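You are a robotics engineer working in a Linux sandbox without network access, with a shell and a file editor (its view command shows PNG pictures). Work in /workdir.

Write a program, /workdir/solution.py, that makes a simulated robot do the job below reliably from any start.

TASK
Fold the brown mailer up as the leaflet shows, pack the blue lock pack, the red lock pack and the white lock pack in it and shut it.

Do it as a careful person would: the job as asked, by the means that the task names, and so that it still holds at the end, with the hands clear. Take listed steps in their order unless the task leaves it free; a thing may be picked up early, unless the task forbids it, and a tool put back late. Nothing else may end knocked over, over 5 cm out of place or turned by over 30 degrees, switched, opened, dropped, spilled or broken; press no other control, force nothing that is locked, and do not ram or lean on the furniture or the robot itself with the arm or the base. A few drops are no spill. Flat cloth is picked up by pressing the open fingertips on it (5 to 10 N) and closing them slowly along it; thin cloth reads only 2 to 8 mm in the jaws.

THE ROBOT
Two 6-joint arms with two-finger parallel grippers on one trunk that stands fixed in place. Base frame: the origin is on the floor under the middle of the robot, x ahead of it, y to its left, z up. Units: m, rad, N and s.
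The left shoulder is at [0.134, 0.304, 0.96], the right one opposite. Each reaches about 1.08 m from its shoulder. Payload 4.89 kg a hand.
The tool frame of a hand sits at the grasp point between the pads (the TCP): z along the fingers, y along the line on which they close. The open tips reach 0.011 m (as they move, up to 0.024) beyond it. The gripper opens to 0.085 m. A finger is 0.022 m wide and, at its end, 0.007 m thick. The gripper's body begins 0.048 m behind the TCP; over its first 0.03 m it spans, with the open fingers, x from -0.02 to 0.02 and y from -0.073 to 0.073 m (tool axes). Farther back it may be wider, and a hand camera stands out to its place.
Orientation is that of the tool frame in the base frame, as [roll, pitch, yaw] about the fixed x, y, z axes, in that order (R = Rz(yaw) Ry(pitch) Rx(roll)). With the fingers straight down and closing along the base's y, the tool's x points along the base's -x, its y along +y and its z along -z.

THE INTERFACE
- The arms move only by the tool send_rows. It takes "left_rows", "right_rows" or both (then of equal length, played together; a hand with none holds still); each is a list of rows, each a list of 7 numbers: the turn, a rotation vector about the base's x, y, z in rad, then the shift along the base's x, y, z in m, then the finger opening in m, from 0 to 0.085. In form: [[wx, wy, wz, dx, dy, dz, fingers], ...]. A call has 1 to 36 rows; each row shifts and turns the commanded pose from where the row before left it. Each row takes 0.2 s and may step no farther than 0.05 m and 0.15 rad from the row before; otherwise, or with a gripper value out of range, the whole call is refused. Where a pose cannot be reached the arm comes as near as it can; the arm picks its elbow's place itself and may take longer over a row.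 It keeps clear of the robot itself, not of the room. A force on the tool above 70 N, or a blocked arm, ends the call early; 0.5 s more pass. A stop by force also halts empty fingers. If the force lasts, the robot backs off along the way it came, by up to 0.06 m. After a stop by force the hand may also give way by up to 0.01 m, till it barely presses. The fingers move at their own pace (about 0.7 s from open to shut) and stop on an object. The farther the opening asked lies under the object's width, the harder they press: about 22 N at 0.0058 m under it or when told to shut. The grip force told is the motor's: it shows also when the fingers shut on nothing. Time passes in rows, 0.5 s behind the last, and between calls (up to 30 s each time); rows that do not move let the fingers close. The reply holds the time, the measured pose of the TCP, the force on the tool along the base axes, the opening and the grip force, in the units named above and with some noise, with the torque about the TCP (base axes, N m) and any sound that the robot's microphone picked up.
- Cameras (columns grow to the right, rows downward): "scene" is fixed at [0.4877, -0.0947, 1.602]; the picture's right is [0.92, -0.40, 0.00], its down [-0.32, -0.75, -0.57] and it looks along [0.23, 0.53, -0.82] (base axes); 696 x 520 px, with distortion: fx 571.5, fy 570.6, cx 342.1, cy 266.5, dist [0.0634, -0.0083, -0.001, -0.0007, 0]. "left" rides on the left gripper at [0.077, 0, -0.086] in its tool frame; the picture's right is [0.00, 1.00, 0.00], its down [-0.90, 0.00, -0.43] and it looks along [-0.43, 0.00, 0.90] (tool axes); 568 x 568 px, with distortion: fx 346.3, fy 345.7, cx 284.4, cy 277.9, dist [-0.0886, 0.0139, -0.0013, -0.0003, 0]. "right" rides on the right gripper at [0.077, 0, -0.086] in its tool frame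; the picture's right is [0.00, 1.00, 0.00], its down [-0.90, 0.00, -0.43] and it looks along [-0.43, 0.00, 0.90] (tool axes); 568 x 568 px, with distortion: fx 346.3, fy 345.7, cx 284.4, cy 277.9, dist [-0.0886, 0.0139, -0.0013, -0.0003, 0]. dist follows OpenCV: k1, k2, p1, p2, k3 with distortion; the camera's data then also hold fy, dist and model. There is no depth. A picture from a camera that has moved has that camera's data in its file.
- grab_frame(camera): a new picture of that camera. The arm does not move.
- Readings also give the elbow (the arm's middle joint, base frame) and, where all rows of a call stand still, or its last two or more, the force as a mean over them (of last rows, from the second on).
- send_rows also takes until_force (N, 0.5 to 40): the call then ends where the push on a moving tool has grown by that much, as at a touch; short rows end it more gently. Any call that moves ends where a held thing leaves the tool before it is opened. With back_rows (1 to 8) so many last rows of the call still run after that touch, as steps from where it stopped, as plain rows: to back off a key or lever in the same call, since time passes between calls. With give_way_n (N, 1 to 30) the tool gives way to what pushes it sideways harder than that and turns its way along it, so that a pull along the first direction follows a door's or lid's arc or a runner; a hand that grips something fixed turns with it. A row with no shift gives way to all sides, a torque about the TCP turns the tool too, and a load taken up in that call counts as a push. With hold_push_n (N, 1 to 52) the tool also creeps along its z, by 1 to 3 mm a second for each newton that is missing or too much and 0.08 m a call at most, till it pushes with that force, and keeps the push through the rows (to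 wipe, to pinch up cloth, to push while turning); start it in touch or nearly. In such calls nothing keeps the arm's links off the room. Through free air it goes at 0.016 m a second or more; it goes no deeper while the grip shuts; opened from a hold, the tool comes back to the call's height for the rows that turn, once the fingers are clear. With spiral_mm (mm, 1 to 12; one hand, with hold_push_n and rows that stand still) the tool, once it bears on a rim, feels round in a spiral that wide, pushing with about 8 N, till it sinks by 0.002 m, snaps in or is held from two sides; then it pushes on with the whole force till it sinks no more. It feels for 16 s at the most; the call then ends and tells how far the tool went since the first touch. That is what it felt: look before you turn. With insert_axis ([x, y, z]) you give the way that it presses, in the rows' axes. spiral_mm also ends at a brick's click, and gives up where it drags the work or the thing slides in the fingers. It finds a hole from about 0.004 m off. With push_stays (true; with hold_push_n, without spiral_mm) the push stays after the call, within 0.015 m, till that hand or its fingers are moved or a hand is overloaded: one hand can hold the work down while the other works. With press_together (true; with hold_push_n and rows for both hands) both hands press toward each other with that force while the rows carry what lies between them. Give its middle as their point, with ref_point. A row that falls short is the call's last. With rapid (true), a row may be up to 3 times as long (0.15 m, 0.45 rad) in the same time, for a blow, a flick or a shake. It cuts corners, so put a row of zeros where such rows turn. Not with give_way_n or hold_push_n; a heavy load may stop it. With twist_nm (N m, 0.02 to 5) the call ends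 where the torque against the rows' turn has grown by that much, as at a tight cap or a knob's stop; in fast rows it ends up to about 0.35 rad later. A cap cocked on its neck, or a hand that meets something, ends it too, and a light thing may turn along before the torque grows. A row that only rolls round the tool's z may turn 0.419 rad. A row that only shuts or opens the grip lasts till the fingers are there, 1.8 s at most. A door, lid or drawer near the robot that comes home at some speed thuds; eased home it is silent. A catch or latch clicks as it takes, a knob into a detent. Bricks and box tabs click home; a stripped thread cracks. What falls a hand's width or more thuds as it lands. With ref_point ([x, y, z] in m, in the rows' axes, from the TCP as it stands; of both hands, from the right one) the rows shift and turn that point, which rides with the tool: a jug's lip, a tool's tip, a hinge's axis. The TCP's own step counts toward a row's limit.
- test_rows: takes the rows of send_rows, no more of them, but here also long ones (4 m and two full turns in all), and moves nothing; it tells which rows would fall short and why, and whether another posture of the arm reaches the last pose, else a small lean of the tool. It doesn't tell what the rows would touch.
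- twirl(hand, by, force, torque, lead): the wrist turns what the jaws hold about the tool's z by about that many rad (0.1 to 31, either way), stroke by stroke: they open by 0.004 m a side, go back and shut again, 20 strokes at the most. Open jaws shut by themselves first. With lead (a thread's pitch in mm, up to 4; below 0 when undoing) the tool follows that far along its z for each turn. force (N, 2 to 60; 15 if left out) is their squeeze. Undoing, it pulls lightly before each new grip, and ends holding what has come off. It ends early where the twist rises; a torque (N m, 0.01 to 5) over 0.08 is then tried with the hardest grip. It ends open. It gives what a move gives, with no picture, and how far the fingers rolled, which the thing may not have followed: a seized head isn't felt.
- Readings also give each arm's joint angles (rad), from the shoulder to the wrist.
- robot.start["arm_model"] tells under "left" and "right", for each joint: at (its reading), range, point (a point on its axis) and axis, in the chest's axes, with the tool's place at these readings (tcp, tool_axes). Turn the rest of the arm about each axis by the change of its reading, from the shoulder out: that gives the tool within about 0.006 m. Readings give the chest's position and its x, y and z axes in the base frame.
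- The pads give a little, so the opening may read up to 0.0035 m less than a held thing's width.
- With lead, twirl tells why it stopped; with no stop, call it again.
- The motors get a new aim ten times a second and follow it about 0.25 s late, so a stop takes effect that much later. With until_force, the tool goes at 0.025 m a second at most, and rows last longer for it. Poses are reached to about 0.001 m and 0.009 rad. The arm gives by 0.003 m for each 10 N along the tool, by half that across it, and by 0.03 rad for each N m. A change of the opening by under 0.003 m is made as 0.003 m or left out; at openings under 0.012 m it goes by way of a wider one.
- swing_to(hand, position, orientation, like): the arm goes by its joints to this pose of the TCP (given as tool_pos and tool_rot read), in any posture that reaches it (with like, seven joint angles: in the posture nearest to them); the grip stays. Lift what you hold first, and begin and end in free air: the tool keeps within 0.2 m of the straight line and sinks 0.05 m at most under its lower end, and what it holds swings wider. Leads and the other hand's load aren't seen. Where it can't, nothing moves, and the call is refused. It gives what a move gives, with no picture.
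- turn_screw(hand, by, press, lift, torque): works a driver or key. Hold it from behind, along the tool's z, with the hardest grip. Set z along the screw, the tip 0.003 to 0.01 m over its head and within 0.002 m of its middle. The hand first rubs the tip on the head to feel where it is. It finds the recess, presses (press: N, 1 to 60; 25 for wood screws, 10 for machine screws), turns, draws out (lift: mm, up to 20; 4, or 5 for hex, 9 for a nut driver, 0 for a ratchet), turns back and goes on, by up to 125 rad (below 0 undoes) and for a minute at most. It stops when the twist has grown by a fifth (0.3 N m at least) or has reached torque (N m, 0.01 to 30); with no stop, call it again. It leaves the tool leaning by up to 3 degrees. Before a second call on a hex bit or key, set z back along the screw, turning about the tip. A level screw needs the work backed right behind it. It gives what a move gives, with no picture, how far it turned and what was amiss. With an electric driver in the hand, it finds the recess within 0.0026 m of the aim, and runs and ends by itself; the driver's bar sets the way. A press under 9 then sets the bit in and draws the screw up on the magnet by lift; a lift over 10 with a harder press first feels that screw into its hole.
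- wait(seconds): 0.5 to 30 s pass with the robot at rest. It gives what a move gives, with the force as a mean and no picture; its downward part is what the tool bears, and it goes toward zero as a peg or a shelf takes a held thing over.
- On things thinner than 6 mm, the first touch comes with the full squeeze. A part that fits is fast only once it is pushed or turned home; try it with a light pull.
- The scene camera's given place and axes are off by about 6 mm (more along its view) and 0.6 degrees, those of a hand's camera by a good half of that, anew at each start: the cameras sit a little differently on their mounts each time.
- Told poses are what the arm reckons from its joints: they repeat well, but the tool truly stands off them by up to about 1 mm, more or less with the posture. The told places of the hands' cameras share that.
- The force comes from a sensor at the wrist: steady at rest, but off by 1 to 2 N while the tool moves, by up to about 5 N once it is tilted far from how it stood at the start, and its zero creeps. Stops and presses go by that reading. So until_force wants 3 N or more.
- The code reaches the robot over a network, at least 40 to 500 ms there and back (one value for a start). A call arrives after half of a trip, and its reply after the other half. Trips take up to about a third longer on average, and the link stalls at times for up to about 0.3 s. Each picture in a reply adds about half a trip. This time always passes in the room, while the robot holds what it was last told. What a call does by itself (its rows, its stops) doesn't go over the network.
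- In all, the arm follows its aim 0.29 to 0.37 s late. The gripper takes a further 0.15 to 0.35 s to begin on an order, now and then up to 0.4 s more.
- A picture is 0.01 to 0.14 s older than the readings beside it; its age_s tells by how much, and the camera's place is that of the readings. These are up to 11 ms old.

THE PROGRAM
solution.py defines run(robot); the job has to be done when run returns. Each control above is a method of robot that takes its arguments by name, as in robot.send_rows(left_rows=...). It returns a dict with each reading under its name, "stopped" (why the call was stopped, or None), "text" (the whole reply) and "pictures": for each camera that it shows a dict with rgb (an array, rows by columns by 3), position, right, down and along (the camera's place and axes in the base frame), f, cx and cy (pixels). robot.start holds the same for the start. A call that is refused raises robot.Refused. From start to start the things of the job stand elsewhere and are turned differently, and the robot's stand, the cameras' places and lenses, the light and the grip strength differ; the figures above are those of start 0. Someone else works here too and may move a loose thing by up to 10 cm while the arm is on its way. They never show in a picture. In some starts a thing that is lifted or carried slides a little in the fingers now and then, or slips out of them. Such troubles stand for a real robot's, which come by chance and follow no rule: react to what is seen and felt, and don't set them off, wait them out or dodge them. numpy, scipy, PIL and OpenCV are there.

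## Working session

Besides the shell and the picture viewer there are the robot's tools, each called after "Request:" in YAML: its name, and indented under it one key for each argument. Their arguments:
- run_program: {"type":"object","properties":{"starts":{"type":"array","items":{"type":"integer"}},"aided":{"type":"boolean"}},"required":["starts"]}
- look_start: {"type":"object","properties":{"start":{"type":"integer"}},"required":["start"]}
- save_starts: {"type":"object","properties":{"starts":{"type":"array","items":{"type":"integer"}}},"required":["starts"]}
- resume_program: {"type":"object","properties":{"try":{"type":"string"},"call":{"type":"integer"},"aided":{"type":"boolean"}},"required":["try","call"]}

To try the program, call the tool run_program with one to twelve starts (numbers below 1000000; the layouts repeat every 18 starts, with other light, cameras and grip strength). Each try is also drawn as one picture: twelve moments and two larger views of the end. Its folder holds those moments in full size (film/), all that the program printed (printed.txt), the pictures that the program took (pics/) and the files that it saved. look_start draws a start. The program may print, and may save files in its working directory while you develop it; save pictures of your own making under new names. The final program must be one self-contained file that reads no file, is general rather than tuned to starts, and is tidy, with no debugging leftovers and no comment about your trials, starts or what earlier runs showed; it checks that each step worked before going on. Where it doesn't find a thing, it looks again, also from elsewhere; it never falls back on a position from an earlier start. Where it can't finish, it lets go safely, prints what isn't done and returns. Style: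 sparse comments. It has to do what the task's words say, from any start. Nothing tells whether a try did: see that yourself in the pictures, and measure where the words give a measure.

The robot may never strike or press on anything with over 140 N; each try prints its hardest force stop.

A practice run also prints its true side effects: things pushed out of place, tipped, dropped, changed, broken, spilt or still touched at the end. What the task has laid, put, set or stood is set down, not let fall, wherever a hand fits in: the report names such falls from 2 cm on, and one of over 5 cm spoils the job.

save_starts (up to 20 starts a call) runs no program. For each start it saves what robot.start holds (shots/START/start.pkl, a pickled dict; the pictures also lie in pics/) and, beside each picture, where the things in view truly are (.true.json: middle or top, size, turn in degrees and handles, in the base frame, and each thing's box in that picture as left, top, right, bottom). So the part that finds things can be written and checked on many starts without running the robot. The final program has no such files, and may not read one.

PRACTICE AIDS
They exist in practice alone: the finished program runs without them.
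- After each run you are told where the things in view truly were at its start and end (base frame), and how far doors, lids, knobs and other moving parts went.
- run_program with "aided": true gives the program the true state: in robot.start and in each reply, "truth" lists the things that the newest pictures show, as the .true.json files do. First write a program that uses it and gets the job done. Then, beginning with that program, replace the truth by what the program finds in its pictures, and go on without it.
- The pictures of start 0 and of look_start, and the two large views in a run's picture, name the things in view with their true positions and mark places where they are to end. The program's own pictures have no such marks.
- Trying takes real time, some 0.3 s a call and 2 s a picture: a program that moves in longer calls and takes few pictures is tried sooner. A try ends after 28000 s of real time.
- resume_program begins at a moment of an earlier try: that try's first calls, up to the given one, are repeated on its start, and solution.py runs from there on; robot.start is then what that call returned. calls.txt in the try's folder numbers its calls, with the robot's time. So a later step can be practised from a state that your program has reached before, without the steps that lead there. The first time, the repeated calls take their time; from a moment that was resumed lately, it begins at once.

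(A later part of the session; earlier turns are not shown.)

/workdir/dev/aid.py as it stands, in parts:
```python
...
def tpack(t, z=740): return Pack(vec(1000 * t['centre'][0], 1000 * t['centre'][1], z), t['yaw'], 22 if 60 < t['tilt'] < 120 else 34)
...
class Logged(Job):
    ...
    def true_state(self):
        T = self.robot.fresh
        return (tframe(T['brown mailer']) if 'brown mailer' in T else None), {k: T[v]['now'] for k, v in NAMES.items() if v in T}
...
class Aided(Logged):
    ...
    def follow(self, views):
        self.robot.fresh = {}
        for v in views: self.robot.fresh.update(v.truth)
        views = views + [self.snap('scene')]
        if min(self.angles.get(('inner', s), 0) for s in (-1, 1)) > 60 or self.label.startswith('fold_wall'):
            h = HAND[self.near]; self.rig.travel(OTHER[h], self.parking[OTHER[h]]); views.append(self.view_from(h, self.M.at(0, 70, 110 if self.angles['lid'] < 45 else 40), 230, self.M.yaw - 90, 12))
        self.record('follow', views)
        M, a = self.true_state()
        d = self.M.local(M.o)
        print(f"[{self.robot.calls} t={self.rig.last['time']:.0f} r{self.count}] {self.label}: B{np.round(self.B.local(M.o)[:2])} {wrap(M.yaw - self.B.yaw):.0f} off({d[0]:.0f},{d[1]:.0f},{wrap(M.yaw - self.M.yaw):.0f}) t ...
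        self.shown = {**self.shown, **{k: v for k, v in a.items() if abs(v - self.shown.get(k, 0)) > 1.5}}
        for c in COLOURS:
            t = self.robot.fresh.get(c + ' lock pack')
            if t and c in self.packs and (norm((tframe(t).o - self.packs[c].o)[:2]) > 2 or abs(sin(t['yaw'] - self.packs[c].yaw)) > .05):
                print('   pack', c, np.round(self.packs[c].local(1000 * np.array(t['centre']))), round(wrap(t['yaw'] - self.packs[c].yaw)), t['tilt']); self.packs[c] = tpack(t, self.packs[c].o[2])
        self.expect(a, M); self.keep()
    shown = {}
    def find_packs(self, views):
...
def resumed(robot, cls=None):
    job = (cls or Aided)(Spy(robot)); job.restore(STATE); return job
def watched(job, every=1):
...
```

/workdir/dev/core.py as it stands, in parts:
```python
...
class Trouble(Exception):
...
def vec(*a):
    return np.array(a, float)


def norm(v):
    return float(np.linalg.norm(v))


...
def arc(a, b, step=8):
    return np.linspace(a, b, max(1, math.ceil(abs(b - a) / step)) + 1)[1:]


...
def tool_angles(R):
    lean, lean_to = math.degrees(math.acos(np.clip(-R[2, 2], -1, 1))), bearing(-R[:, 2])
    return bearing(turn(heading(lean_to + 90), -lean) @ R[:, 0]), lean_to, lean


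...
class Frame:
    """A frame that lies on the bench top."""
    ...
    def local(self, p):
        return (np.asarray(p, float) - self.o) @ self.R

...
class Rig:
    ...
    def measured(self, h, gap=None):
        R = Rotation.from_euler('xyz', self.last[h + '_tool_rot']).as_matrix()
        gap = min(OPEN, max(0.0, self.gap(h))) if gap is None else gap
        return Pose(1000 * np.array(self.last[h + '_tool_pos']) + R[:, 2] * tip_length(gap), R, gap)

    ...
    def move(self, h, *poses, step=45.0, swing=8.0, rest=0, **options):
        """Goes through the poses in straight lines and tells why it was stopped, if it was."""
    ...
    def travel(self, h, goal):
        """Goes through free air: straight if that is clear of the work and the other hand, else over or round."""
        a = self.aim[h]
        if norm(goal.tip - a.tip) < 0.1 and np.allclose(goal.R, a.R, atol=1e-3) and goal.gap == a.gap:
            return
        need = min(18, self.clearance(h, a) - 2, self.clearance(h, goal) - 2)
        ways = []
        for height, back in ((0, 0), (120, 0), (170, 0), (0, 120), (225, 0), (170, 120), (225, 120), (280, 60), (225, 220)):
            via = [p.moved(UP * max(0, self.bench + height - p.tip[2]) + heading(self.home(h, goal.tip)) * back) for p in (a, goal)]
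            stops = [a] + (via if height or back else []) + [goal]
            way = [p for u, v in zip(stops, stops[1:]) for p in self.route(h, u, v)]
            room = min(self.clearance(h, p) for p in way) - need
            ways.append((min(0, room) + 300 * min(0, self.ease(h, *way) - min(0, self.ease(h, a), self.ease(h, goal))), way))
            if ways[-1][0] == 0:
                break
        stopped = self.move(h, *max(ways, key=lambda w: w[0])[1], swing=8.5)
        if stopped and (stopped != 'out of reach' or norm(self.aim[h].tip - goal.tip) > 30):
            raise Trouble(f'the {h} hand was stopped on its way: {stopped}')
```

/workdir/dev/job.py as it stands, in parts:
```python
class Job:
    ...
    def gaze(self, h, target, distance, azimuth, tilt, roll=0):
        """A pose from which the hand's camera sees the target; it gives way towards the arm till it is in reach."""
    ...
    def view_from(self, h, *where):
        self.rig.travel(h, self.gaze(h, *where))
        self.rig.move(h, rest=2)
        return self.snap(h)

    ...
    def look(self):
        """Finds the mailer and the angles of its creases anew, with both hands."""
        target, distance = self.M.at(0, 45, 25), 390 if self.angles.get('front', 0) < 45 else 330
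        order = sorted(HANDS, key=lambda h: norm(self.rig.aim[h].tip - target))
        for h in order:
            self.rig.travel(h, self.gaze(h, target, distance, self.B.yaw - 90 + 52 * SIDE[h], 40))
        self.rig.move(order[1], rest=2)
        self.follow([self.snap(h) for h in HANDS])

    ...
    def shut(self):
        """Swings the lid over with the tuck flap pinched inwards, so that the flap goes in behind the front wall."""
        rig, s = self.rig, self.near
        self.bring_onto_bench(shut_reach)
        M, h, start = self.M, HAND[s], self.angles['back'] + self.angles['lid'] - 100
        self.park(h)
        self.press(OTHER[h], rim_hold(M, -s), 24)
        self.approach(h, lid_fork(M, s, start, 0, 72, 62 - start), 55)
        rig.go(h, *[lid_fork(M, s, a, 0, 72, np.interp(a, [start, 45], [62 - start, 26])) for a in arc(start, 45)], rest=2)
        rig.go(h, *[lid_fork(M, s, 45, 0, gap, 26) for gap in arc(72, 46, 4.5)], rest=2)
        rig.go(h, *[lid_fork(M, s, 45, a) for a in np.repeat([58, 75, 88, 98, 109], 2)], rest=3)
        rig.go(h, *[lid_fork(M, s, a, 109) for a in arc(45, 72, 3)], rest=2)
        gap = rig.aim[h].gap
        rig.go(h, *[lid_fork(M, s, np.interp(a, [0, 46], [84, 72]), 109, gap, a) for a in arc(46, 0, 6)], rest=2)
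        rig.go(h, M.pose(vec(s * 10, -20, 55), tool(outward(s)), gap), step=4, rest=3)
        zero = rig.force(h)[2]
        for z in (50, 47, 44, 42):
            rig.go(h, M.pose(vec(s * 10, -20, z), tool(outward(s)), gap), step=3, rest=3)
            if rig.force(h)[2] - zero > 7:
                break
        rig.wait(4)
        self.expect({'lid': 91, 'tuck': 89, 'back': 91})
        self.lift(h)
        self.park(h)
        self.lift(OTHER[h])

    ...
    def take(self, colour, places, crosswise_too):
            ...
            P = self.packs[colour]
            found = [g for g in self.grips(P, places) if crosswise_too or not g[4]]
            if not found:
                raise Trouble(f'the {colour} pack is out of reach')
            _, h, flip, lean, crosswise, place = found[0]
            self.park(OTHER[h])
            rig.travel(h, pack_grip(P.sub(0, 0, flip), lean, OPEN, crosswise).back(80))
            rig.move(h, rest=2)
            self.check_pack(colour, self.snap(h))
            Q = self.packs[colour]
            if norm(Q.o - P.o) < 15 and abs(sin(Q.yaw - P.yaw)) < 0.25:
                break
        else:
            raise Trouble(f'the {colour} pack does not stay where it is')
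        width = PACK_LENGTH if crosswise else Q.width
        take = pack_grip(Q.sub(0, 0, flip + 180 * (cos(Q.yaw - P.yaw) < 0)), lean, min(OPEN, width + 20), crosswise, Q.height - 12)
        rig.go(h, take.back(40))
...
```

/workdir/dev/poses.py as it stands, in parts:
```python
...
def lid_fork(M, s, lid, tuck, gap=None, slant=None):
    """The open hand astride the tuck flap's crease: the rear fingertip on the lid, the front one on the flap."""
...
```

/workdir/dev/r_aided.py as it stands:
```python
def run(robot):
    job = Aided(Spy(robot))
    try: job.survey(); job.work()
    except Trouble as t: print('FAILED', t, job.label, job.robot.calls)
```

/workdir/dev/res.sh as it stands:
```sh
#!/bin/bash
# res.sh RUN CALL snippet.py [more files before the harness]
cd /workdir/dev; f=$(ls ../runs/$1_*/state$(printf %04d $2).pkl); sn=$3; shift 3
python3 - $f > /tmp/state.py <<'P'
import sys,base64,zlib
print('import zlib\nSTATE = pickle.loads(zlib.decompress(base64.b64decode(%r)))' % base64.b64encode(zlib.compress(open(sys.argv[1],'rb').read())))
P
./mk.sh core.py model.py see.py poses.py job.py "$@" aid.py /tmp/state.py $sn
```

View /workdir/runs/032_start0/film.png

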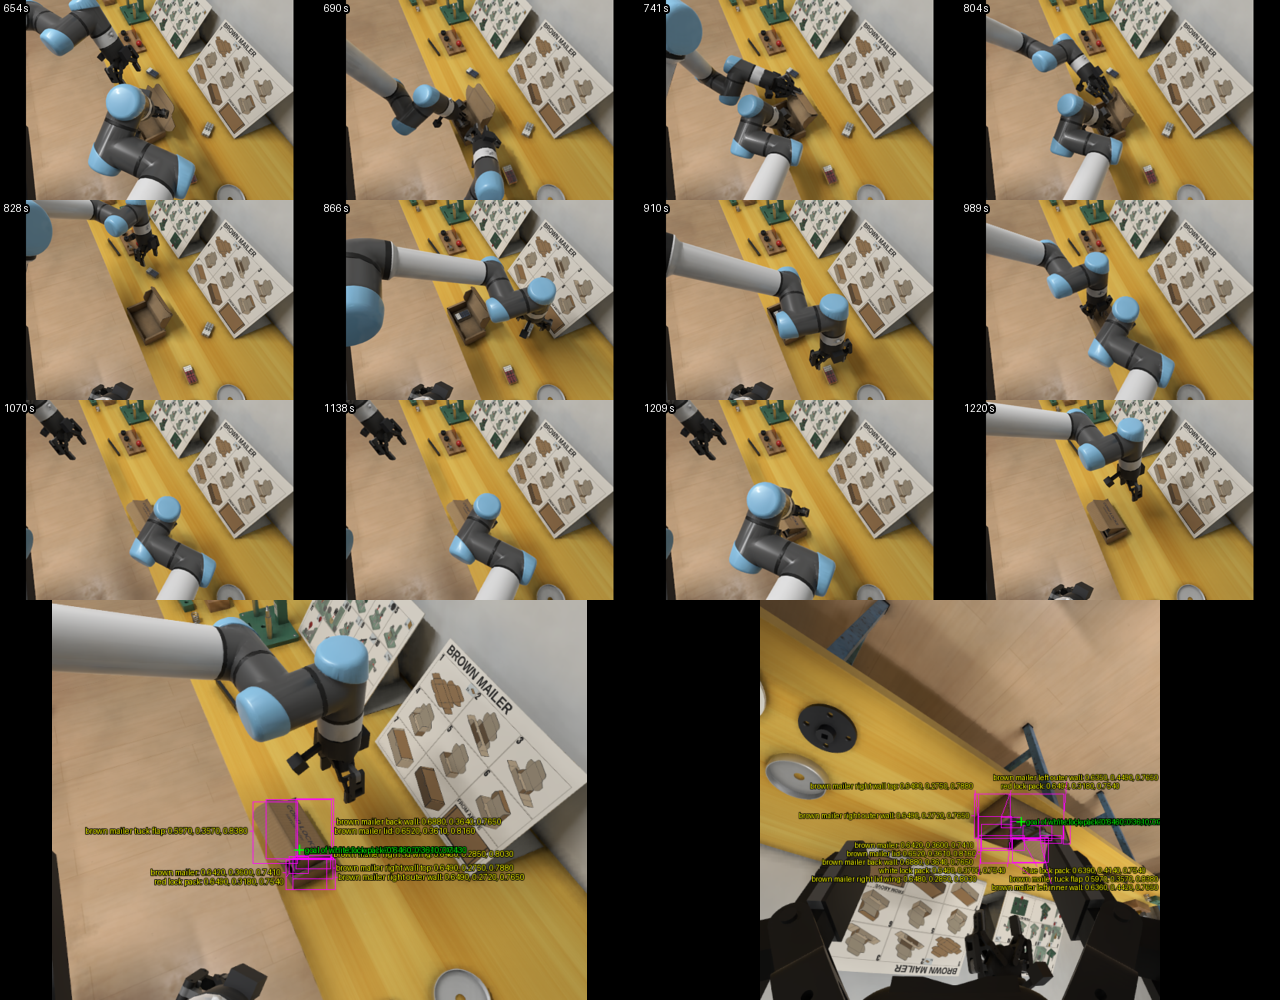

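```bash
cd /workdir/dev; cat ops2.py; cat t7.py; tail -40 ../runs/028_start0/printed.txt
```

```text
def lid_axes(wall, lid):
    """The lid's crease, the way the lid leaves it, and the way its inner face looks."""
    a = wall + lid
    return vec(0, WALL_Y + 47 * cos(wall), 1.5 + 47 * sin(wall)), vec(0, cos(a), sin(a)), vec(0, -sin(a), cos(a))


def from_side(s, a, lean=90):
    return tool(90 + s * a, 90 - 90 * s, lean)


def wing_pose(M, s, wall, lid, a, clear=0.0, radius=31, give=10, u=46):
    R = turn((1, 0, 0), wall + lid - 90) @ tool(-90, 90 - 90 * s, 68)
    hinge, along, inner = lid_axes(wall, lid + give * cos(a))
    return behind(M, R, hinge + vec(s * WING_X, 0, 0) + u * along, vec(s, 0, 0), a, radius, clear, inner)


def tuck_pose(M, s, wall, lid, a, gap):
    hinge, along, inner = lid_axes(wall, lid)
    return M.pose(hinge + 89.5 * along + 28 * (along * cos(a) + inner * sin(a)) + vec(s * 42, 0, 0), from_side(s, wall + lid + a), gap)


def fold_wing(rig, h, M, wall, lid):
    s, o = SIDE[h], OTHER[h]
    ready = wing_pose(M, s, wall, lid, 0, 8, 27, 0)
    rig.travel(h, ready.back(70))
    rig.move(h, ready, step=25); F0 = rig.force(h)
    for a0, a1 in ((-1, 30), (30, 60), (60, 90), (90, 125), (125, 160), (160, 170)):
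        rig.move(h, *[wing_pose(M, s, wall, lid, a) for a in arc(a0, a1, 10)], step=10, rest=3); say(rig, h, a1, M, F0); snap(rig, h); snap(rig)
    rig.wait(5)
    rig.move(h, *[wing_pose(M, s, wall, lid, a, give=0) for a in arc(170, 85, 20)], wing_pose(M, s, wall, lid, 80, 6, give=0), step=12)
    rig.move(h, rig.aim[h].back(70)); snap(rig, h, 'wing done')


def fold_tuck(rig, h, M, wall, lid):
    s = SIDE[h]
    ready = tuck_pose(M, s, wall, lid, 0, 40)
    rig.travel(h, ready.back(100))
    rig.move(h, ready, step=25)
    rig.move(h, ready.opened(7), rest=4); F0 = rig.force(h); snap(rig, h)
    for a0, a1 in ((0, 40), (40, 80), (80, 115)):
        rig.move(h, *[tuck_pose(M, s, wall, lid, a, 7) for a in arc(a0, a1)], rest=3); say(rig, h, a1, M, F0); snap(rig, h); snap(rig)
    rig.wait(5)
    rig.move(h, *[tuck_pose(M, s, wall, lid, a, 7) for a in arc(115, 65)])
    rig.move(h, rig.aim[h].opened(25), rest=3)
    rig.move(h, rig.aim[h].back(100)); snap(rig, h, 'tuck done')


def hold_rim(rig, h, M, force=25):
    s = SIDE[h]
    pose = M.pose(vec(s * 93, -4, 48.5), tool(90 - 90 * s, 90 - 90 * s, 12), 50)
    rig.travel(h, pose.moved(60 * UP))
    return press(rig, h, pose, force, 2.2)


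def lid_fork(M, s, wall, lid, tuck, gap=None, slant=None):
    """The open hand astride the tuck's crease: the rear fingertip on the lid, the front one on the tuck."""
    hinge, along, inner = lid_axes(wall, lid)
    rear = vec(-27.5, -1.5)
    span = 21 * vec(cos(tuck), sin(tuck)) + 1.5 * vec(sin(tuck), -cos(tuck)) - rear
    gap, slant = gap or np.linalg.norm(span), bearing(span) if slant is None else slant
    middle = rear + gap / 2 * vec(cos(slant), sin(slant))
    R = turn((1, 0, 0), wall + lid + slant - 180) @ tool(90 - 90 * s)
    return M.pose(hinge + vec(s * 25, 0, 0) + (89.5 + middle[0]) * along + middle[1] * inner, R, gap)


def shut(rig, h, M, wall, lid):
    s, o = SIDE[h], OTHER[h]
    ready = lid_fork(M, s, wall, lid - 10, 0, 72, 88)
    rig.travel(h, ready.back(75))
    rig.move(h, ready, step=25); F0 = rig.force(h); snap(rig, h, 'ready')
    rig.move(h, *[lid_fork(M, s, 90, a, 0, 72, np.interp(a, [lid - 10, 45], [88, 26])) for a in arc(lid - 10, 45)], rest=3); say(rig, h, 'lid 45', M, F0); snap(rig, h); snap(rig, o)
    rig.move(h, *[lid_fork(M, s, 90, 45, 0, g, 26) for g in arc(72, 46, 4.5)], rest=2)
    rig.move(h, *[lid_fork(M, s, 90, 45, a) for a in (58, 58, 75, 75, 88, 88, 98, 98, 108, 108)], rest=3); say(rig, h, 'tuck', M, F0); snap(rig, h); snap(rig, o)
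    rig.move(h, *[lid_fork(M, s, 90, a, 108) for a in arc(45, 64, 4)], rest=3); say(rig, h, 'entry', M, F0); snap(rig, h); snap(rig, o)
    rig.move(h, *[lid_fork(M, s, 90, a, 108) for a in arc(64, 72, 4)], rest=3); say(rig, h, 'in', M, F0); snap(rig, h); snap(rig, o)
    gap = rig.aim[h].gap
    rig.move(h, *[lid_fork(M, s, 90, np.interp(a, [0, 46], [84, 72]), 108, gap, a) for a in arc(46, 0, 6)], rest=3); say(rig, h, 'over', M, F0); snap(rig, h); snap(rig, o)
    for z in (55, 51, 48, 45, 42):
        rig.move(h, M.pose(vec(s * 10, -20, z), tool(90 - 90 * s), gap), step=3, rest=3); say(rig, h, z, M, F0); snap(rig, h)
        if rig.force(h)[2] - F0[2] > 14: break
    rig.wait(3)
    let_go(rig, h); snap(rig, h, 'left'); rig.wait(5); snap(rig, h, 'left')

def run(robot):
    rig = Rig(robot); seed(front=89, back=88, lid=-23, tuck=58); snap(rig, 'left'); snap(rig)
    near, far = 'left', 'right'; s = SIDE[near]
    B = Frame(vec(572, 300, 740), -90)
    hold_rim(rig, far, true_frame()); say(rig, far, 'rim'); snap(rig, far); A = true_angles()
    shut(rig, near, true_frame(), A['back'], A['lid'])
    park(rig, near, B); let_go(rig, far); snap(rig, far); park(rig, far, B); snap(rig)
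[513]  [635. 300. 741.] -89.0 0 lbe=89 liw=95 llw=102 low=89 lwt=84 rfe=89 riw=99 rlw=101 row=90 rwt=80 
[513]  [635. 300. 741.] -89.0 0 lbe=89 liw=95 llw=102 low=89 lwt=84 rfe=89 riw=99 rlw=101 row=90 rwt=80 
SOUND heard: click
press right 17.6 23.0
[526] rim r err=[ 1.3  1.1 14.2] F=[-5.2 -1.5 22.6] gap=52.4  
[526]  [638. 301. 741.] -89.0 0 bw=89 fw=89 liw=95 llw=102 lwt=84 l=-22 riw=97 rlw=101 row=90 rwt=82 tf=58 
[531] ready [638. 301. 742.] -89.0 0 bw=89 fw=89 lbe=89 liw=95 llw=102 lwt=84 l=-22 rlw=101 row=90 rwt=82 tf=58 
[535] lid 45 l err=[0.4 0.5 0.6] F=[-0.2  3.5  0.5] gap=73.3  
[535]  [638. 301. 741.] -89.0 0 fw=89 lfe=89 liw=95 llw=102 low=89 lwt=84 l=40 rlw=101 row=90 rwt=82 tf=58 
[535]  [638. 301. 741.] -89.0 0 fw=89 lfe=89 liw=95 llw=102 low=89 lwt=84 l=40 rlw=101 row=90 rwt=82 tf=58 
[541] tuck l err=[ 0.9 -1.1  0.8] F=[-0.1 -3.3  3.8] gap=31.9  
[541]  [638. 301. 741.] -89.0 0 bw=91 fw=89 lfe=89 liw=95 llw=102 lwt=84 l=44 rlw=101 row=90 rwt=82 tf=103 
[541]  [638. 301. 741.] -89.0 0 bw=91 fw=89 lfe=89 liw=95 llw=102 lwt=84 l=44 rlw=101 row=90 rwt=82 tf=103 
[544] entry l err=[ 1.2 -1.   0.4] F=[ 1.  -2.3  2.2] gap=32.3  
[544]  [638. 301. 741.] -89.0 0 fw=89 lfe=89 llw=102 lwt=84 l=62 rfe=90 riw=97 rlw=101 row=90 rwt=82 tf=104 
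[544]  [638. 301. 741.] -89.0 0 fw=89 lfe=89 llw=102 lwt=84 l=62 rfe=90 riw=97 rlw=101 row=90 rwt=82 tf=104 
[546] in l err=[ 1.5 -0.4  0.7] F=[-0.6 -3.2  2. ] gap=32.3  
[546]  [638. 301. 741.] -89.0 0 fw=89 lfe=89 llw=102 lwt=84 l=70 rfe=90 riw=97 rlw=101 row=90 rwt=82 tf=104 
[546]  [638. 301. 741.] -89.0 0 fw=89 lfe=89 llw=102 lwt=84 l=70 rfe=90 riw=97 rlw=101 row=90 rwt=82 tf=104 
[549] over l err=[ 1.4 -0.3  1. ] F=[-1.2 -0.2  1.9] gap=31.2  
[549]  [638. 301. 741.] -89.0 0 fw=89 lfe=89 liw=95 llw=102 lwt=84 l=82 riw=97 rlw=101 row=90 rwt=82 tf=97 
[549]  [638. 301. 741.] -89.0 0 fw=89 lfe=89 liw=95 llw=102 lwt=84 l=82 riw=97 rlw=101 row=90 rwt=82 tf=97 
[552] 55 l err=[ 0.8 -0.4  0.4] F=[-0.9 -0.5  0.2] gap=31.2  
[552]  [638. 301. 741.] -89.0 0 bw=91 fw=89 liw=95 llw=102 lwt=84 l=86 riw=97 rlw=101 row=90 rwt=82 tf=93 
[554] 51 l err=[ 1.3 -0.4  0.8] F=[-0.1  0.4  1.4] gap=30.8  
[554]  [638. 301. 741.] -89.0 0 bw=91 fw=89 liw=95 llw=102 lwt=84 l=88 riw=97 rlw=101 row=90 rwt=82 tf=91 
[556] 48 l err=[ 1.2 -0.3  0.7] F=[ 0.3 -0.7  2.7] gap=31.2  
[556]  [638. 301. 741.] -89.0 0 bw=91 fw=89 llw=102 lwt=84 l=91 rfe=90 riw=97 rlw=101 row=90 rwt=82 tf=89 
[558] 45 l err=[ 1.1 -0.3  2.5] F=[-0.2 -0.7  5.5] gap=31.2  
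[558]  [638. 301. 741.] -89.0 0 bw=91 fw=89 llw=102 lwt=84 l=92 rfe=90 riw=97 rlw=101 row=90 rwt=82 tf=88 
[560] 42 l err=[1.  2.  4.4] F=[-0.4  0.8 10.2] gap=32.3  
[560]  [638. 301. 741.] -89.0 0 bw=92 fw=89 llw=102 lwt=84 l=92 rfe=90 riw=97 rlw=101 row=90 rwt=82 tf=88 
[566] left [638. 301. 742.] -89.0 0 bw=91 fw=89 liw=95 llw=102 lwt=84 l=92 riw=97 rlw=101 row=90 rwt=82 tf=88 
[572] left [638. 301. 742.] -89.0 0 bw=91 fw=89 liw=95 llw=102 lwt=84 l=92 riw=97 rlw=100 row=90 rwt=82 tf=88 
resume after stopped in row 2 (right hand): the held thing left the tool;
[580]  [638. 301. 741.] -89.0 0 bw=91 fw=89 liw=95 llw=102 lwt=84 l=92 riw=97 rlw=100 row=89 rwt=82 tf=88 
[582]  [638. 301. 741.] -89.0 0 fw=89 liw=95 llw=102 low=89 lwt=84 riw=97 rlw=100 row=89 rwt=82 tf=88 
```

```bash
cd /workdir/dev; cat > s2.py <<'E'
WATCH = ('lid', 'tuck', 'back', 'front', ('wing', 1), ('wing', -1))
def run(robot):
    job = resumed(robot)
    go = watched(job)
    job.shut(); job.rig.go = go
    job.look()
E
./res.sh 032 472 s2.py
```

```text
(no output)
```

Request:
resume_program:
  try: "032_start0"
  call: 472
  aided: true

```text
start 0: the program ran to its end; ended at 1031 s after 71 calls; force stops 0; side effects: none; picture: runs/033_start0/film.png
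truly, at the start (base frame, m): brown mailer middle [0.656, 0.376, 0.741], turned -103.0 degrees; blue lock pack middle [0.774, 0.618, 0.751], turned -153.0 degrees; brown mailer inside top [0.66, 0.376, 0.743], turned -103.0 degrees; red lock pack middle [0.704, 0.088, 0.751], turned 175.0 degrees; white lock pack middle [0.865, 0.224, 0.751], turned -52.0 degrees; brown mailer left front ear middle [0.612, 0.493, 0.741], turned to -0.0 degrees (shut 90.0, open 0.0); brown mailer left wall top middle [0.686, 0.512, 0.741], turned to -0.0 degrees (shut 90.0, open 0.0); brown mailer left inner wall middle [0.692, 0.537, 0.741], turned to 0.0 degrees (shut 90.0, open 0.0); brown mailer left outer wall middle [0.68, 0.486, 0.741], turned to -0.0 degrees (shut 90.0, open 0.0); brown mailer front wall middle [0.588, 0.392, 0.741], turned to 0.0 degrees (shut 90.0, open 0.0); brown mailer left back ear middle [0.745, 0.464, 0.741], turned to 0.0 degrees (shut 90.0, open 0.0); brown mailer right front ear middle [0.566, 0.289, 0.741], turned to -0.0 degrees (shut 90.0, open 0.0); brown mailer back wall middle [0.724, 0.361, 0.741], turned to -0.0 degrees (shut 90.0, open 0.0); black rotor middle [0.667, -0.035, 0.749], turned -78.0 degrees; brown mailer right inner wall middle [0.62, 0.215, 0.741], turned to 0.0 degrees (shut 90.0, open 0.0); brown mailer right outer wall middle [0.632, 0.267, 0.741], turned to -0.0 degrees (shut 90.0, open 0.0)
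truly, at the end (base frame, m): brown mailer middle [0.637, 0.359, 0.741], turned -85.0 degrees; blue lock pack middle [0.634, 0.413, 0.754], turned -84.0 degrees; brown mailer inside top [0.641, 0.36, 0.743], turned -85.0 degrees; red lock pack middle [0.644, 0.193, 0.751], turned -98.0 degrees; white lock pack middle [0.64, 0.368, 0.754], turned -84.0 degrees; brown mailer lid middle [0.647, 0.36, 0.816], turned to 52.1 degrees (shut 90.0, open 0.0); brown mailer back wall middle [0.683, 0.364, 0.765], turned to 90.7 degrees (shut 90.0, open 0.0); brown mailer tuck flap middle [0.592, 0.355, 0.838], turned to 48.8 degrees (shut 90.0, open 0.0); brown mailer right lid wing middle [0.643, 0.284, 0.803], turned to 94.7 degrees (shut 90.0, open 0.0); brown mailer left lid wing middle [0.629, 0.434, 0.803], turned to 95.7 degrees (shut 90.0, open 0.0); brown mailer right wall top middle [0.645, 0.275, 0.788], turned to 93.8 degrees (shut 90.0, open 0.0); brown mailer left wall top middle [0.629, 0.444, 0.788], turned to 94.6 degrees (shut 90.0, open 0.0); brown mailer right inner wall middle [0.644, 0.278, 0.765], turned to 85.3 degrees (shut 90.0, open 0.0); brown mailer left inner wall middle [0.629, 0.44, 0.765], turned to 84.5 degrees (shut 90.0, open 0.0); brown mailer right outer wall middle [0.645, 0.271, 0.765], turned to 89.4 degrees (shut 90.0, open 0.0); brown mailer left outer wall middle [0.629, 0.448, 0.765], turned to 89.4 degrees (shut 90.0, open 0.0)
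truly, parts that move: brown mailer left front ear turns from 90 (shut) to 0 (open) degrees: -0 at the start, -0 to 89.4 on the way, 89.4 at the end; brown mailer left wall top turns from 90 (shut) to 0 (open) degrees: -0 at the start, -0 to 94.9 on the way, 94.6 at the end; brown mailer left inner wall turns from 90 (shut) to 0 (open) degrees: 0 at the start, 0 to 84.5 on the way, 84.5 at the end; brown mailer left outer wall turns from 90 (shut) to 0 (open) degrees: -0 at the start, -0 to 89.4 on the way, 89.4 at the end; brown mailer front wall turns from 90 (shut) to 0 (open) degrees: 0 at the start, 0 to 91.6 on the way, 90.6 at the end; brown mailer left back ear turns from 90 (shut) to 0 (open) degrees: 0 at the start, 0 to 89.3 on the way, 89.3 at the end; brown mailer right front ear turns from 90 (shut) to 0 (open) degrees: -0 at the start, -0 to 89.4 on the way, 89.3 at the end; brown mailer back wall turns from 90 (shut) to 0 (open) degrees: -0 at the start, -0 to 91.6 on the way, 90.7 at the end
  r1 fr=90 ba=89 li=-23 tu=60 Lw=96 Rw=95 M [0. 0.] 0 F [-0.7 -1.9 -0.6] err [-0.2 -0.3 -0.9] gap 50.5
  r1 fr=90 ba=89 li=-22 tu=60 Lw=96 Rw=95 M [-1.  1.] 0 F [ 0.1 -3.8 12.7] err [-0.4  0.5  6.2] gap 52.8
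  r1 fr=90 ba=89 li=-22 tu=60 Lw=96 Rw=95 M [-1.  1.] 0 F [ 1.2 -4.7 20.7] err [-1.4  0.8 11.9] gap 52.8
  l1 fr=90 ba=89 li=-22 tu=60 Lw=96 Rw=95 M [-1.  1.] 0 F [-0.5  1.1  0.8] err [ 0.4 -0.5 -3.8] gap 72.6
  l10 fr=90 ba=92 li=4 tu=60 Lw=96 Rw=95 M [-1.  1.] 0 F [-0.   2.8 -0.2] err [ 0.1 -0.3 -3.9] gap 73.0
  l10 fr=90 li=43 tu=60 Lw=96 Rw=95 M [-1.  1.] 0 F [-0.4  4.5  1.4] err [ 0.3  0.2 -3.2] gap 73.3
  l6 fr=90 ba=92 li=45 tu=60 Lw=96 Rw=95 M [-1.  1.] 0 F [-0.1  0.9  3.3] err [ 0.5 -1.  -3.1] gap 46.7
  l10 fr=90 ba=92 li=48 tu=82 Lw=96 Rw=95 M [-1.  1.] 0 F [-0.4 -0.5  3.3] err [ 0.6 -1.4 -2.8] gap 38.4
  l10 fr=90 li=49 tu=102 Lw=96 Rw=95 M [-1.  1.] 0 F [-2.1 -3.7  4.9] err [ 0.4 -1.6 -2.3] gap 32.7
  l9 fr=90 li=64 tu=98 Lw=96 Rw=95 M [-1.  1.] 0 F [-0.7 -2.9  3.5] err [ 0.7 -1.4 -2.9] gap 32.3
  l9 fr=92 li=62 tu=102 Lw=96 Rw=95 M [-1.  1.] 0 F [ 0.6 -0.9 24. ] err [0.8 0.6 6.5] gap 35.3
   [510] row 7 (left hand): the held thing left the tool; t
  l8 fr=89 li=78 tu=61 Lw=96 Rw=95 M [-1.  2.] 0 F [-0.2 -0.3  1.1] err [-0.  -0.5  0. ] gap 31.9
  l8 fr=89 li=82 tu=61 Lw=96 Rw=95 M [-1.  2.] 0 F [-0.3  0.1  2.4] err [-0.4 -0.5  0.8] gap 31.9
  l1 fr=90 ba=92 li=84 tu=52 Lw=96 Rw=95 M [-1.  2.] 0 F [-3.1 -0.7  4.8] err [-0.7 -0.1  0.7] gap 32.7
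  l1 fr=91 ba=92 li=86 tu=40 Lw=96 Rw=95 M [-1.  2.] 0 F [-3.3 -2.4 11.4] err [-0.6 -0.9  3.6] gap 31.2
  l1 fr=91 ba=91 li=86 tu=35 Lw=96 Rw=95 M [-1.  2.] 0 F [-3.5 -3.6 15.9] err [-0.6 -0.6  6. ] gap 31.5
   [531] row 2 (right hand): the held thing left the tool; 
[543 t=1030 r26] shut: B[17. 62.] 5 off(-1,3,0) tilt=0 fr=91 li=52 tu=49
   pack blue [-1.  2. 11.] 0 0
   pack red [123.  -9.   8.] -13 0
```

```bash
cd /workdir/dev; python3 - <<'E'
import re
s=open('core.py').read()
s=s.replace("""        stopped = self.move(h, *max(ways, key=lambda w: w[0])[1], swing=8.5)
        if stopped and (stopped != 'out of reach' or norm(self.aim[h].tip - goal.tip) > 30):
            raise Trouble(f'the {h} hand was stopped on its way: {stopped}')
""","""        stopped = self.move(h, *max(ways, key=lambda w: w[0])[1], swing=8.5, rest=2)
        if stopped and (stopped != 'out of reach' or norm(self.aim[h].tip - goal.tip) > 30):
            raise Trouble(f'the {h} hand was stopped on its way: {stopped}')
        self.aim[h] = self.measured(h, goal.gap)
""")
s=s.replace("if norm(goal.tip - a.tip) < 0.1 and np.allclose(goal.R, a.R, atol=1e-3) and goal.gap == a.gap:","if norm(goal.tip - a.tip) < 3 and np.allclose(goal.R, a.R, atol=0.02) and goal.gap == a.gap:")
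open('core.py','w').write(s)
s=open('job.py').read()
s=s.replace("""        rig.go(h, *[lid_fork(M, s, 45, a) for a in np.repeat([58, 75, 88, 98, 109], 2)], rest=3)
        rig.go(h, *[lid_fork(M, s, a, 109) for a in arc(45, 72, 3)], rest=2)
        gap = rig.aim[h].gap
        rig.go(h, *[lid_fork(M, s, np.interp(a, [0, 46], [84, 72]), 109, gap, a) for a in arc(46, 0, 6)], rest=2)
""","""        rig.go(h, *[lid_fork(M, s, 45, a) for a in np.repeat([58, 75, 88, 98, 110], 2)])
        for pinch in (122, 133):
            rig.go(h, *[lid_fork(M, s, a, pinch) for a in (45, 45, 50, 54)], step=8, rest=3)
            if not rig.move(h, *[lid_fork(M, s, a, pinch) for a in arc(54, 72, 3)], until_force=7):
                break
            rig.go(h, lid_fork(M, s, 45, pinch), step=8)
        else:
            raise Trouble('the tuck flap does not go in')
        gap, slant = rig.aim[h].gap, 90 - 72 + tool_angles(rig.aim[h].R)[2]
        rig.go(h, *[lid_fork(M, s, np.interp(a, [0, slant], [84, 72]), pinch, gap, a) for a in arc(slant, 0, 6)], rest=2)
""")
s=s.replace("""        self.rig.travel(h, self.gaze(h, *where))
        self.rig.move(h, rest=2)
""","""        self.rig.travel(h, self.gaze(h, *where))
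""").replace("        self.rig.move(order[1], rest=2)\n","").replace("""            rig.move(h, rest=2)
            self.check_pack""","""            self.check_pack""")
open('job.py','w').write(s)
E
cat core.py model.py see.py poses.py > /tmp/t.py; cat >> /tmp/t.py <<'E'
M=Frame(vec(0,0,0),0)
for p in (109,122,133):
    q=lid_fork(M,-1,72,p); print(q.gap, tool_angles(q.R), q.tip)
    q=lid_fork(M,-1,72,p,q.gap,18+tool_angles(q.R)[2]); print(q.tip)
E
python3 /tmp/t.py; ./res.sh 032 472 s2.py
```

```text
31.060534300728666 (180.0, -90.0, 26.690728249464474) [-25.         -25.97740387  62.10983961]
[-25.         -25.97740387  62.10983961]
26.748250120156605 (180.0, -90.0, 30.728854206787332) [-25.         -23.59831025  62.25178316]
[-25.         -23.59831025  62.25178316]
22.88062172087299 (180.0, -90.0, 33.39900048857752) [-25.         -21.65300746  62.78813425]
[-25.         -21.65300746  62.78813425]
```

Request:
resume_program:
  try: "032_start0"
  call: 472
  aided: true

```text
start 0: the program ran to its end; ended at 1030 s after 71 calls; force stops 0; side effects: none; picture: runs/034_start0/film.png
truly, at the start (base frame, m): brown mailer middle [0.656, 0.376, 0.741], turned -103.0 degrees; blue lock pack middle [0.774, 0.618, 0.751], turned -153.0 degrees; brown mailer inside top [0.66, 0.376, 0.743], turned -103.0 degrees; red lock pack middle [0.704, 0.088, 0.751], turned 175.0 degrees; white lock pack middle [0.865, 0.224, 0.751], turned -52.0 degrees; brown mailer left front ear middle [0.612, 0.493, 0.741], turned to -0.0 degrees (shut 90.0, open 0.0); brown mailer left wall top middle [0.686, 0.512, 0.741], turned to -0.0 degrees (shut 90.0, open 0.0); brown mailer left inner wall middle [0.692, 0.537, 0.741], turned to 0.0 degrees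 (shut 90.0, open 0.0); brown mailer left outer wall middle [0.68, 0.486, 0.741], turned to -0.0 degrees (shut 90.0, open 0.0); brown mailer front wall middle [0.588, 0.392, 0.741], turned to 0.0 degrees (shut 90.0, open 0.0); brown mailer left back ear middle [0.745, 0.464, 0.741], turned to 0.0 degrees (shut 90.0, open 0.0); brown mailer right front ear middle [0.566, 0.289, 0.741], turned to -0.0 degrees (shut 90.0, open 0.0); brown mailer back wall middle [0.724, 0.361, 0.741], turned to -0.0 degrees (shut 90.0, open 0.0); black rotor middle [0.667, -0.035, 0.749], turned -78.0 degrees; brown mailer right inner wall middle [0.62, 0.215, 0.741], turned to 0.0 degrees (shut 90.0, open 0.0); brown mailer right outer wall middle [0.632, 0.267, 0.741], turned to -0.0 degrees (shut 90.0, open 0.0)
truly, at the end (base frame, m): brown mailer inside top [0.641, 0.36, 0.743], turned -85.0 degrees; red lock pack middle [0.644, 0.193, 0.751], turned -98.0 degrees; brown mailer back wall middle [0.682, 0.364, 0.765], turned to 91.2 degrees (shut 90.0, open 0.0); brown mailer lid middle [0.637, 0.36, 0.786], turned to 91.5 degrees (shut 90.0, open 0.0); brown mailer right wall top middle [0.644, 0.275, 0.788], turned to 93.9 degrees (shut 90.0, open 0.0); brown mailer left wall top middle [0.629, 0.444, 0.788], turned to 94.6 degrees (shut 90.0, open 0.0); brown mailer right lid wing middle [0.644, 0.284, 0.77], turned to 94.7 degrees (shut 90.0, open 0.0); brown mailer left lid wing middle [0.63, 0.435, 0.77], turned to 95.7 degrees (shut 90.0, open 0.0); brown mailer right inner wall middle [0.644, 0.279, 0.765], turned to 85.2 degrees (shut 90.0, open 0.0); brown mailer left inner wall middle [0.629, 0.441, 0.765], turned to 84.5 degrees (shut 90.0, open 0.0); brown mailer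 right outer wall middle [0.645, 0.271, 0.765], turned to 89.4 degrees (shut 90.0, open 0.0); brown mailer left outer wall middle [0.629, 0.448, 0.765], turned to 89.4 degrees (shut 90.0, open 0.0); brown mailer tuck flap middle [0.593, 0.355, 0.764], turned to 87.9 degrees (shut 90.0, open 0.0); brown mailer front wall middle [0.59, 0.355, 0.765], turned to 89.2 degrees (shut 90.0, open 0.0); brown mailer left front ear middle [0.602, 0.442, 0.764], turned to 89.3 degrees (shut 90.0, open 0.0); leaflet middle [1.044, 0.356, 0.873], turned -90.0 degrees
truly, parts that move: brown mailer left front ear turns from 90 (shut) to 0 (open) degrees: -0 at the start, -0 to 89.4 on the way, 89.3 at the end; brown mailer left wall top turns from 90 (shut) to 0 (open) degrees: -0 at the start, -0 to 94.6 on the way, 94.6 at the end; brown mailer left inner wall turns from 90 (shut) to 0 (open) degrees: 0 at the start, 0 to 84.5 on the way, 84.5 at the end; brown mailer left outer wall turns from 90 (shut) to 0 (open) degrees: -0 at the start, -0 to 89.4 on the way, 89.4 at the end; brown mailer front wall turns from 90 (shut) to 0 (open) degrees: 0 at the start, 0 to 89.6 on the way, 89.2 at the end; brown mailer left back ear turns from 90 (shut) to 0 (open) degrees: 0 at the start, 0 to 89.4 on the way, 89.4 at the end; brown mailer right front ear turns from 90 (shut) to 0 (open) degrees: -0 at the start, -0 to 90.4 on the way, 89.3 at the end; brown mailer back wall turns from 90 (shut) to 0 (open) degrees: -0 at the start, -0 to 91.6 on the way, 91.2 at the end
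  r1 fr=90 ba=89 li=-23 tu=60 Lw=96 Rw=95 M [0. 0.] 0 F [-0.6 -1.9 -0.5] err [ 0.2 -0.6  0.2] gap 50.5
  r1 fr=90 ba=89 li=-22 tu=60 Lw=96 Rw=95 M [-1.  2.] 0 F [ 0.2 -4.  12.2] err [-0.4  0.6  6.4] gap 52.4
  r1 fr=90 ba=89 li=-22 tu=60 Lw=96 Rw=95 M [-1.  2.] 0 F [ 1.4 -4.9 19.2] err [-1.3  0.8 12.1] gap 52.4
  r1 fr=90 ba=89 li=-22 tu=60 Lw=96 Rw=95 M [-1.  2.] 0 F [ 2.2 -5.7 23.8] err [-1.3  0.9 14.6] gap 53.6
  l1 fr=90 ba=89 li=-22 tu=60 Lw=96 Rw=95 M [-1.  2.] 0 F [-0.4  1.2  0.7] err [-0.3  0.6 -0.1] gap 72.6
  l10 fr=90 ba=91 li=4 tu=60 Lw=96 Rw=95 M [-1.  2.] 0 F [-0.9  2.9  0.3] err [-0.1  0.8 -0.8] gap 73.0
  l10 fr=90 ba=92 li=41 tu=60 Lw=96 Rw=95 M [-1.  2.] 0 F [-0.7  4.3  1.9] err [-0.4  0.7  0.4] gap 73.3
  l6 fr=90 ba=92 li=42 tu=60 Lw=96 Rw=95 M [-1.  2.] 0 F [-0.9  1.1  3. ] err [-0.4  0.7  0. ] gap 46.7
  l10 fr=90 ba=92 li=44 tu=83 Lw=96 Rw=95 M [-1.  2.] 0 F [-0.3 -0.4  3.2] err [-0.2 -0.6  0.1] gap 36.1
  l10 fr=90 ba=91 li=45 tu=99 Lw=96 Rw=95 M [-1.  2.] 0 F [-1.  -2.5  4.2] err [-0.  -0.8  0.9] gap 31.9
  l4 fr=90 li=54 tu=112 Lw=96 Rw=95 M [-1.  2.] 0 F [-1.1 -1.8  3.8] err [-0.1 -0.9  0.5] gap 27.4
  l9 fr=90 li=78 tu=99 Lw=96 Rw=95 M [-1.  2.] 0 F [-0.  -1.4  3.1] err [-0.4 -0.   0.7] gap 25.5
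  l9 fr=90 li=84 tu=95 Lw=96 Rw=95 M [-1.  3.] 0 F [-0.7  0.1  2.7] err [-0.2  0.3  0.4] gap 25.8
  l1 fr=90 ba=90 li=86 tu=93 Lw=96 Rw=95 M [-1.  3.] 0 F [-0.7  0.2  1.6] err [ 0.1 -0.2  0.1] gap 25.5
  l1 fr=90 ba=91 li=90 tu=90 Lw=96 Rw=95 M [-1.  3.] 0 F [-1.5  1.   2.7] err [-0.  -0.3 -0.2] gap 25.5
  l1 fr=90 ba=91 li=92 tu=88 Lw=96 Rw=95 M [-2.  3.] 0 F [-0.9 -0.3  4.4] err [-0.2 -0.5  0.6] gap 25.5
  l1 fr=89 ba=91 li=92 tu=88 Lw=96 Rw=95 M [-2.  3.] 0 F [-2.   0.6  8.7] err [-0.4  1.2  2.7] gap 26.2
   [533] row 2 (right hand): the held thing left the tool; 
[543 t=1030 r26] shut: B[16. 62.] 5 off(-2,3,0) tilt=0 fr=89 ba=91 li=92 tu=88
   pack blue [-1.  2. 11.] 0 0
   pack red [123.  -9.   8.] -13 0
   pack white [ 0.  3. 11.] 1 0
```

```bash
cd /workdir/dev; python3 - <<'E'
s=open('aid.py').read()
s=s.replace("""        M, a = self.true_state()
        d = self.M.local(M.o)
""","""        M, a = self.true_state()
        if M is None: print('   no truth for the mailer'); M = self.M; self.robot.fresh['brown mailer'] = {'tilt': '?'}
        d = self.M.local(M.o)
""")
s=s.replace("""self.packs[c] = tpack(t, self.packs[c].o[2])
""","""self.packs[c] = tpack(t, self.packs[c].o[2])
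        self.packed = [c for c in self.packed if abs(M.local(self.packs[c].o)[0]) < 80 and abs(M.local(self.packs[c].o)[1]) < 40]
""")
open('aid.py','w').write(s)
E
./mk.sh core.py model.py see.py poses.py job.py aid.py r_aided.py
```

```text
(no output)
```

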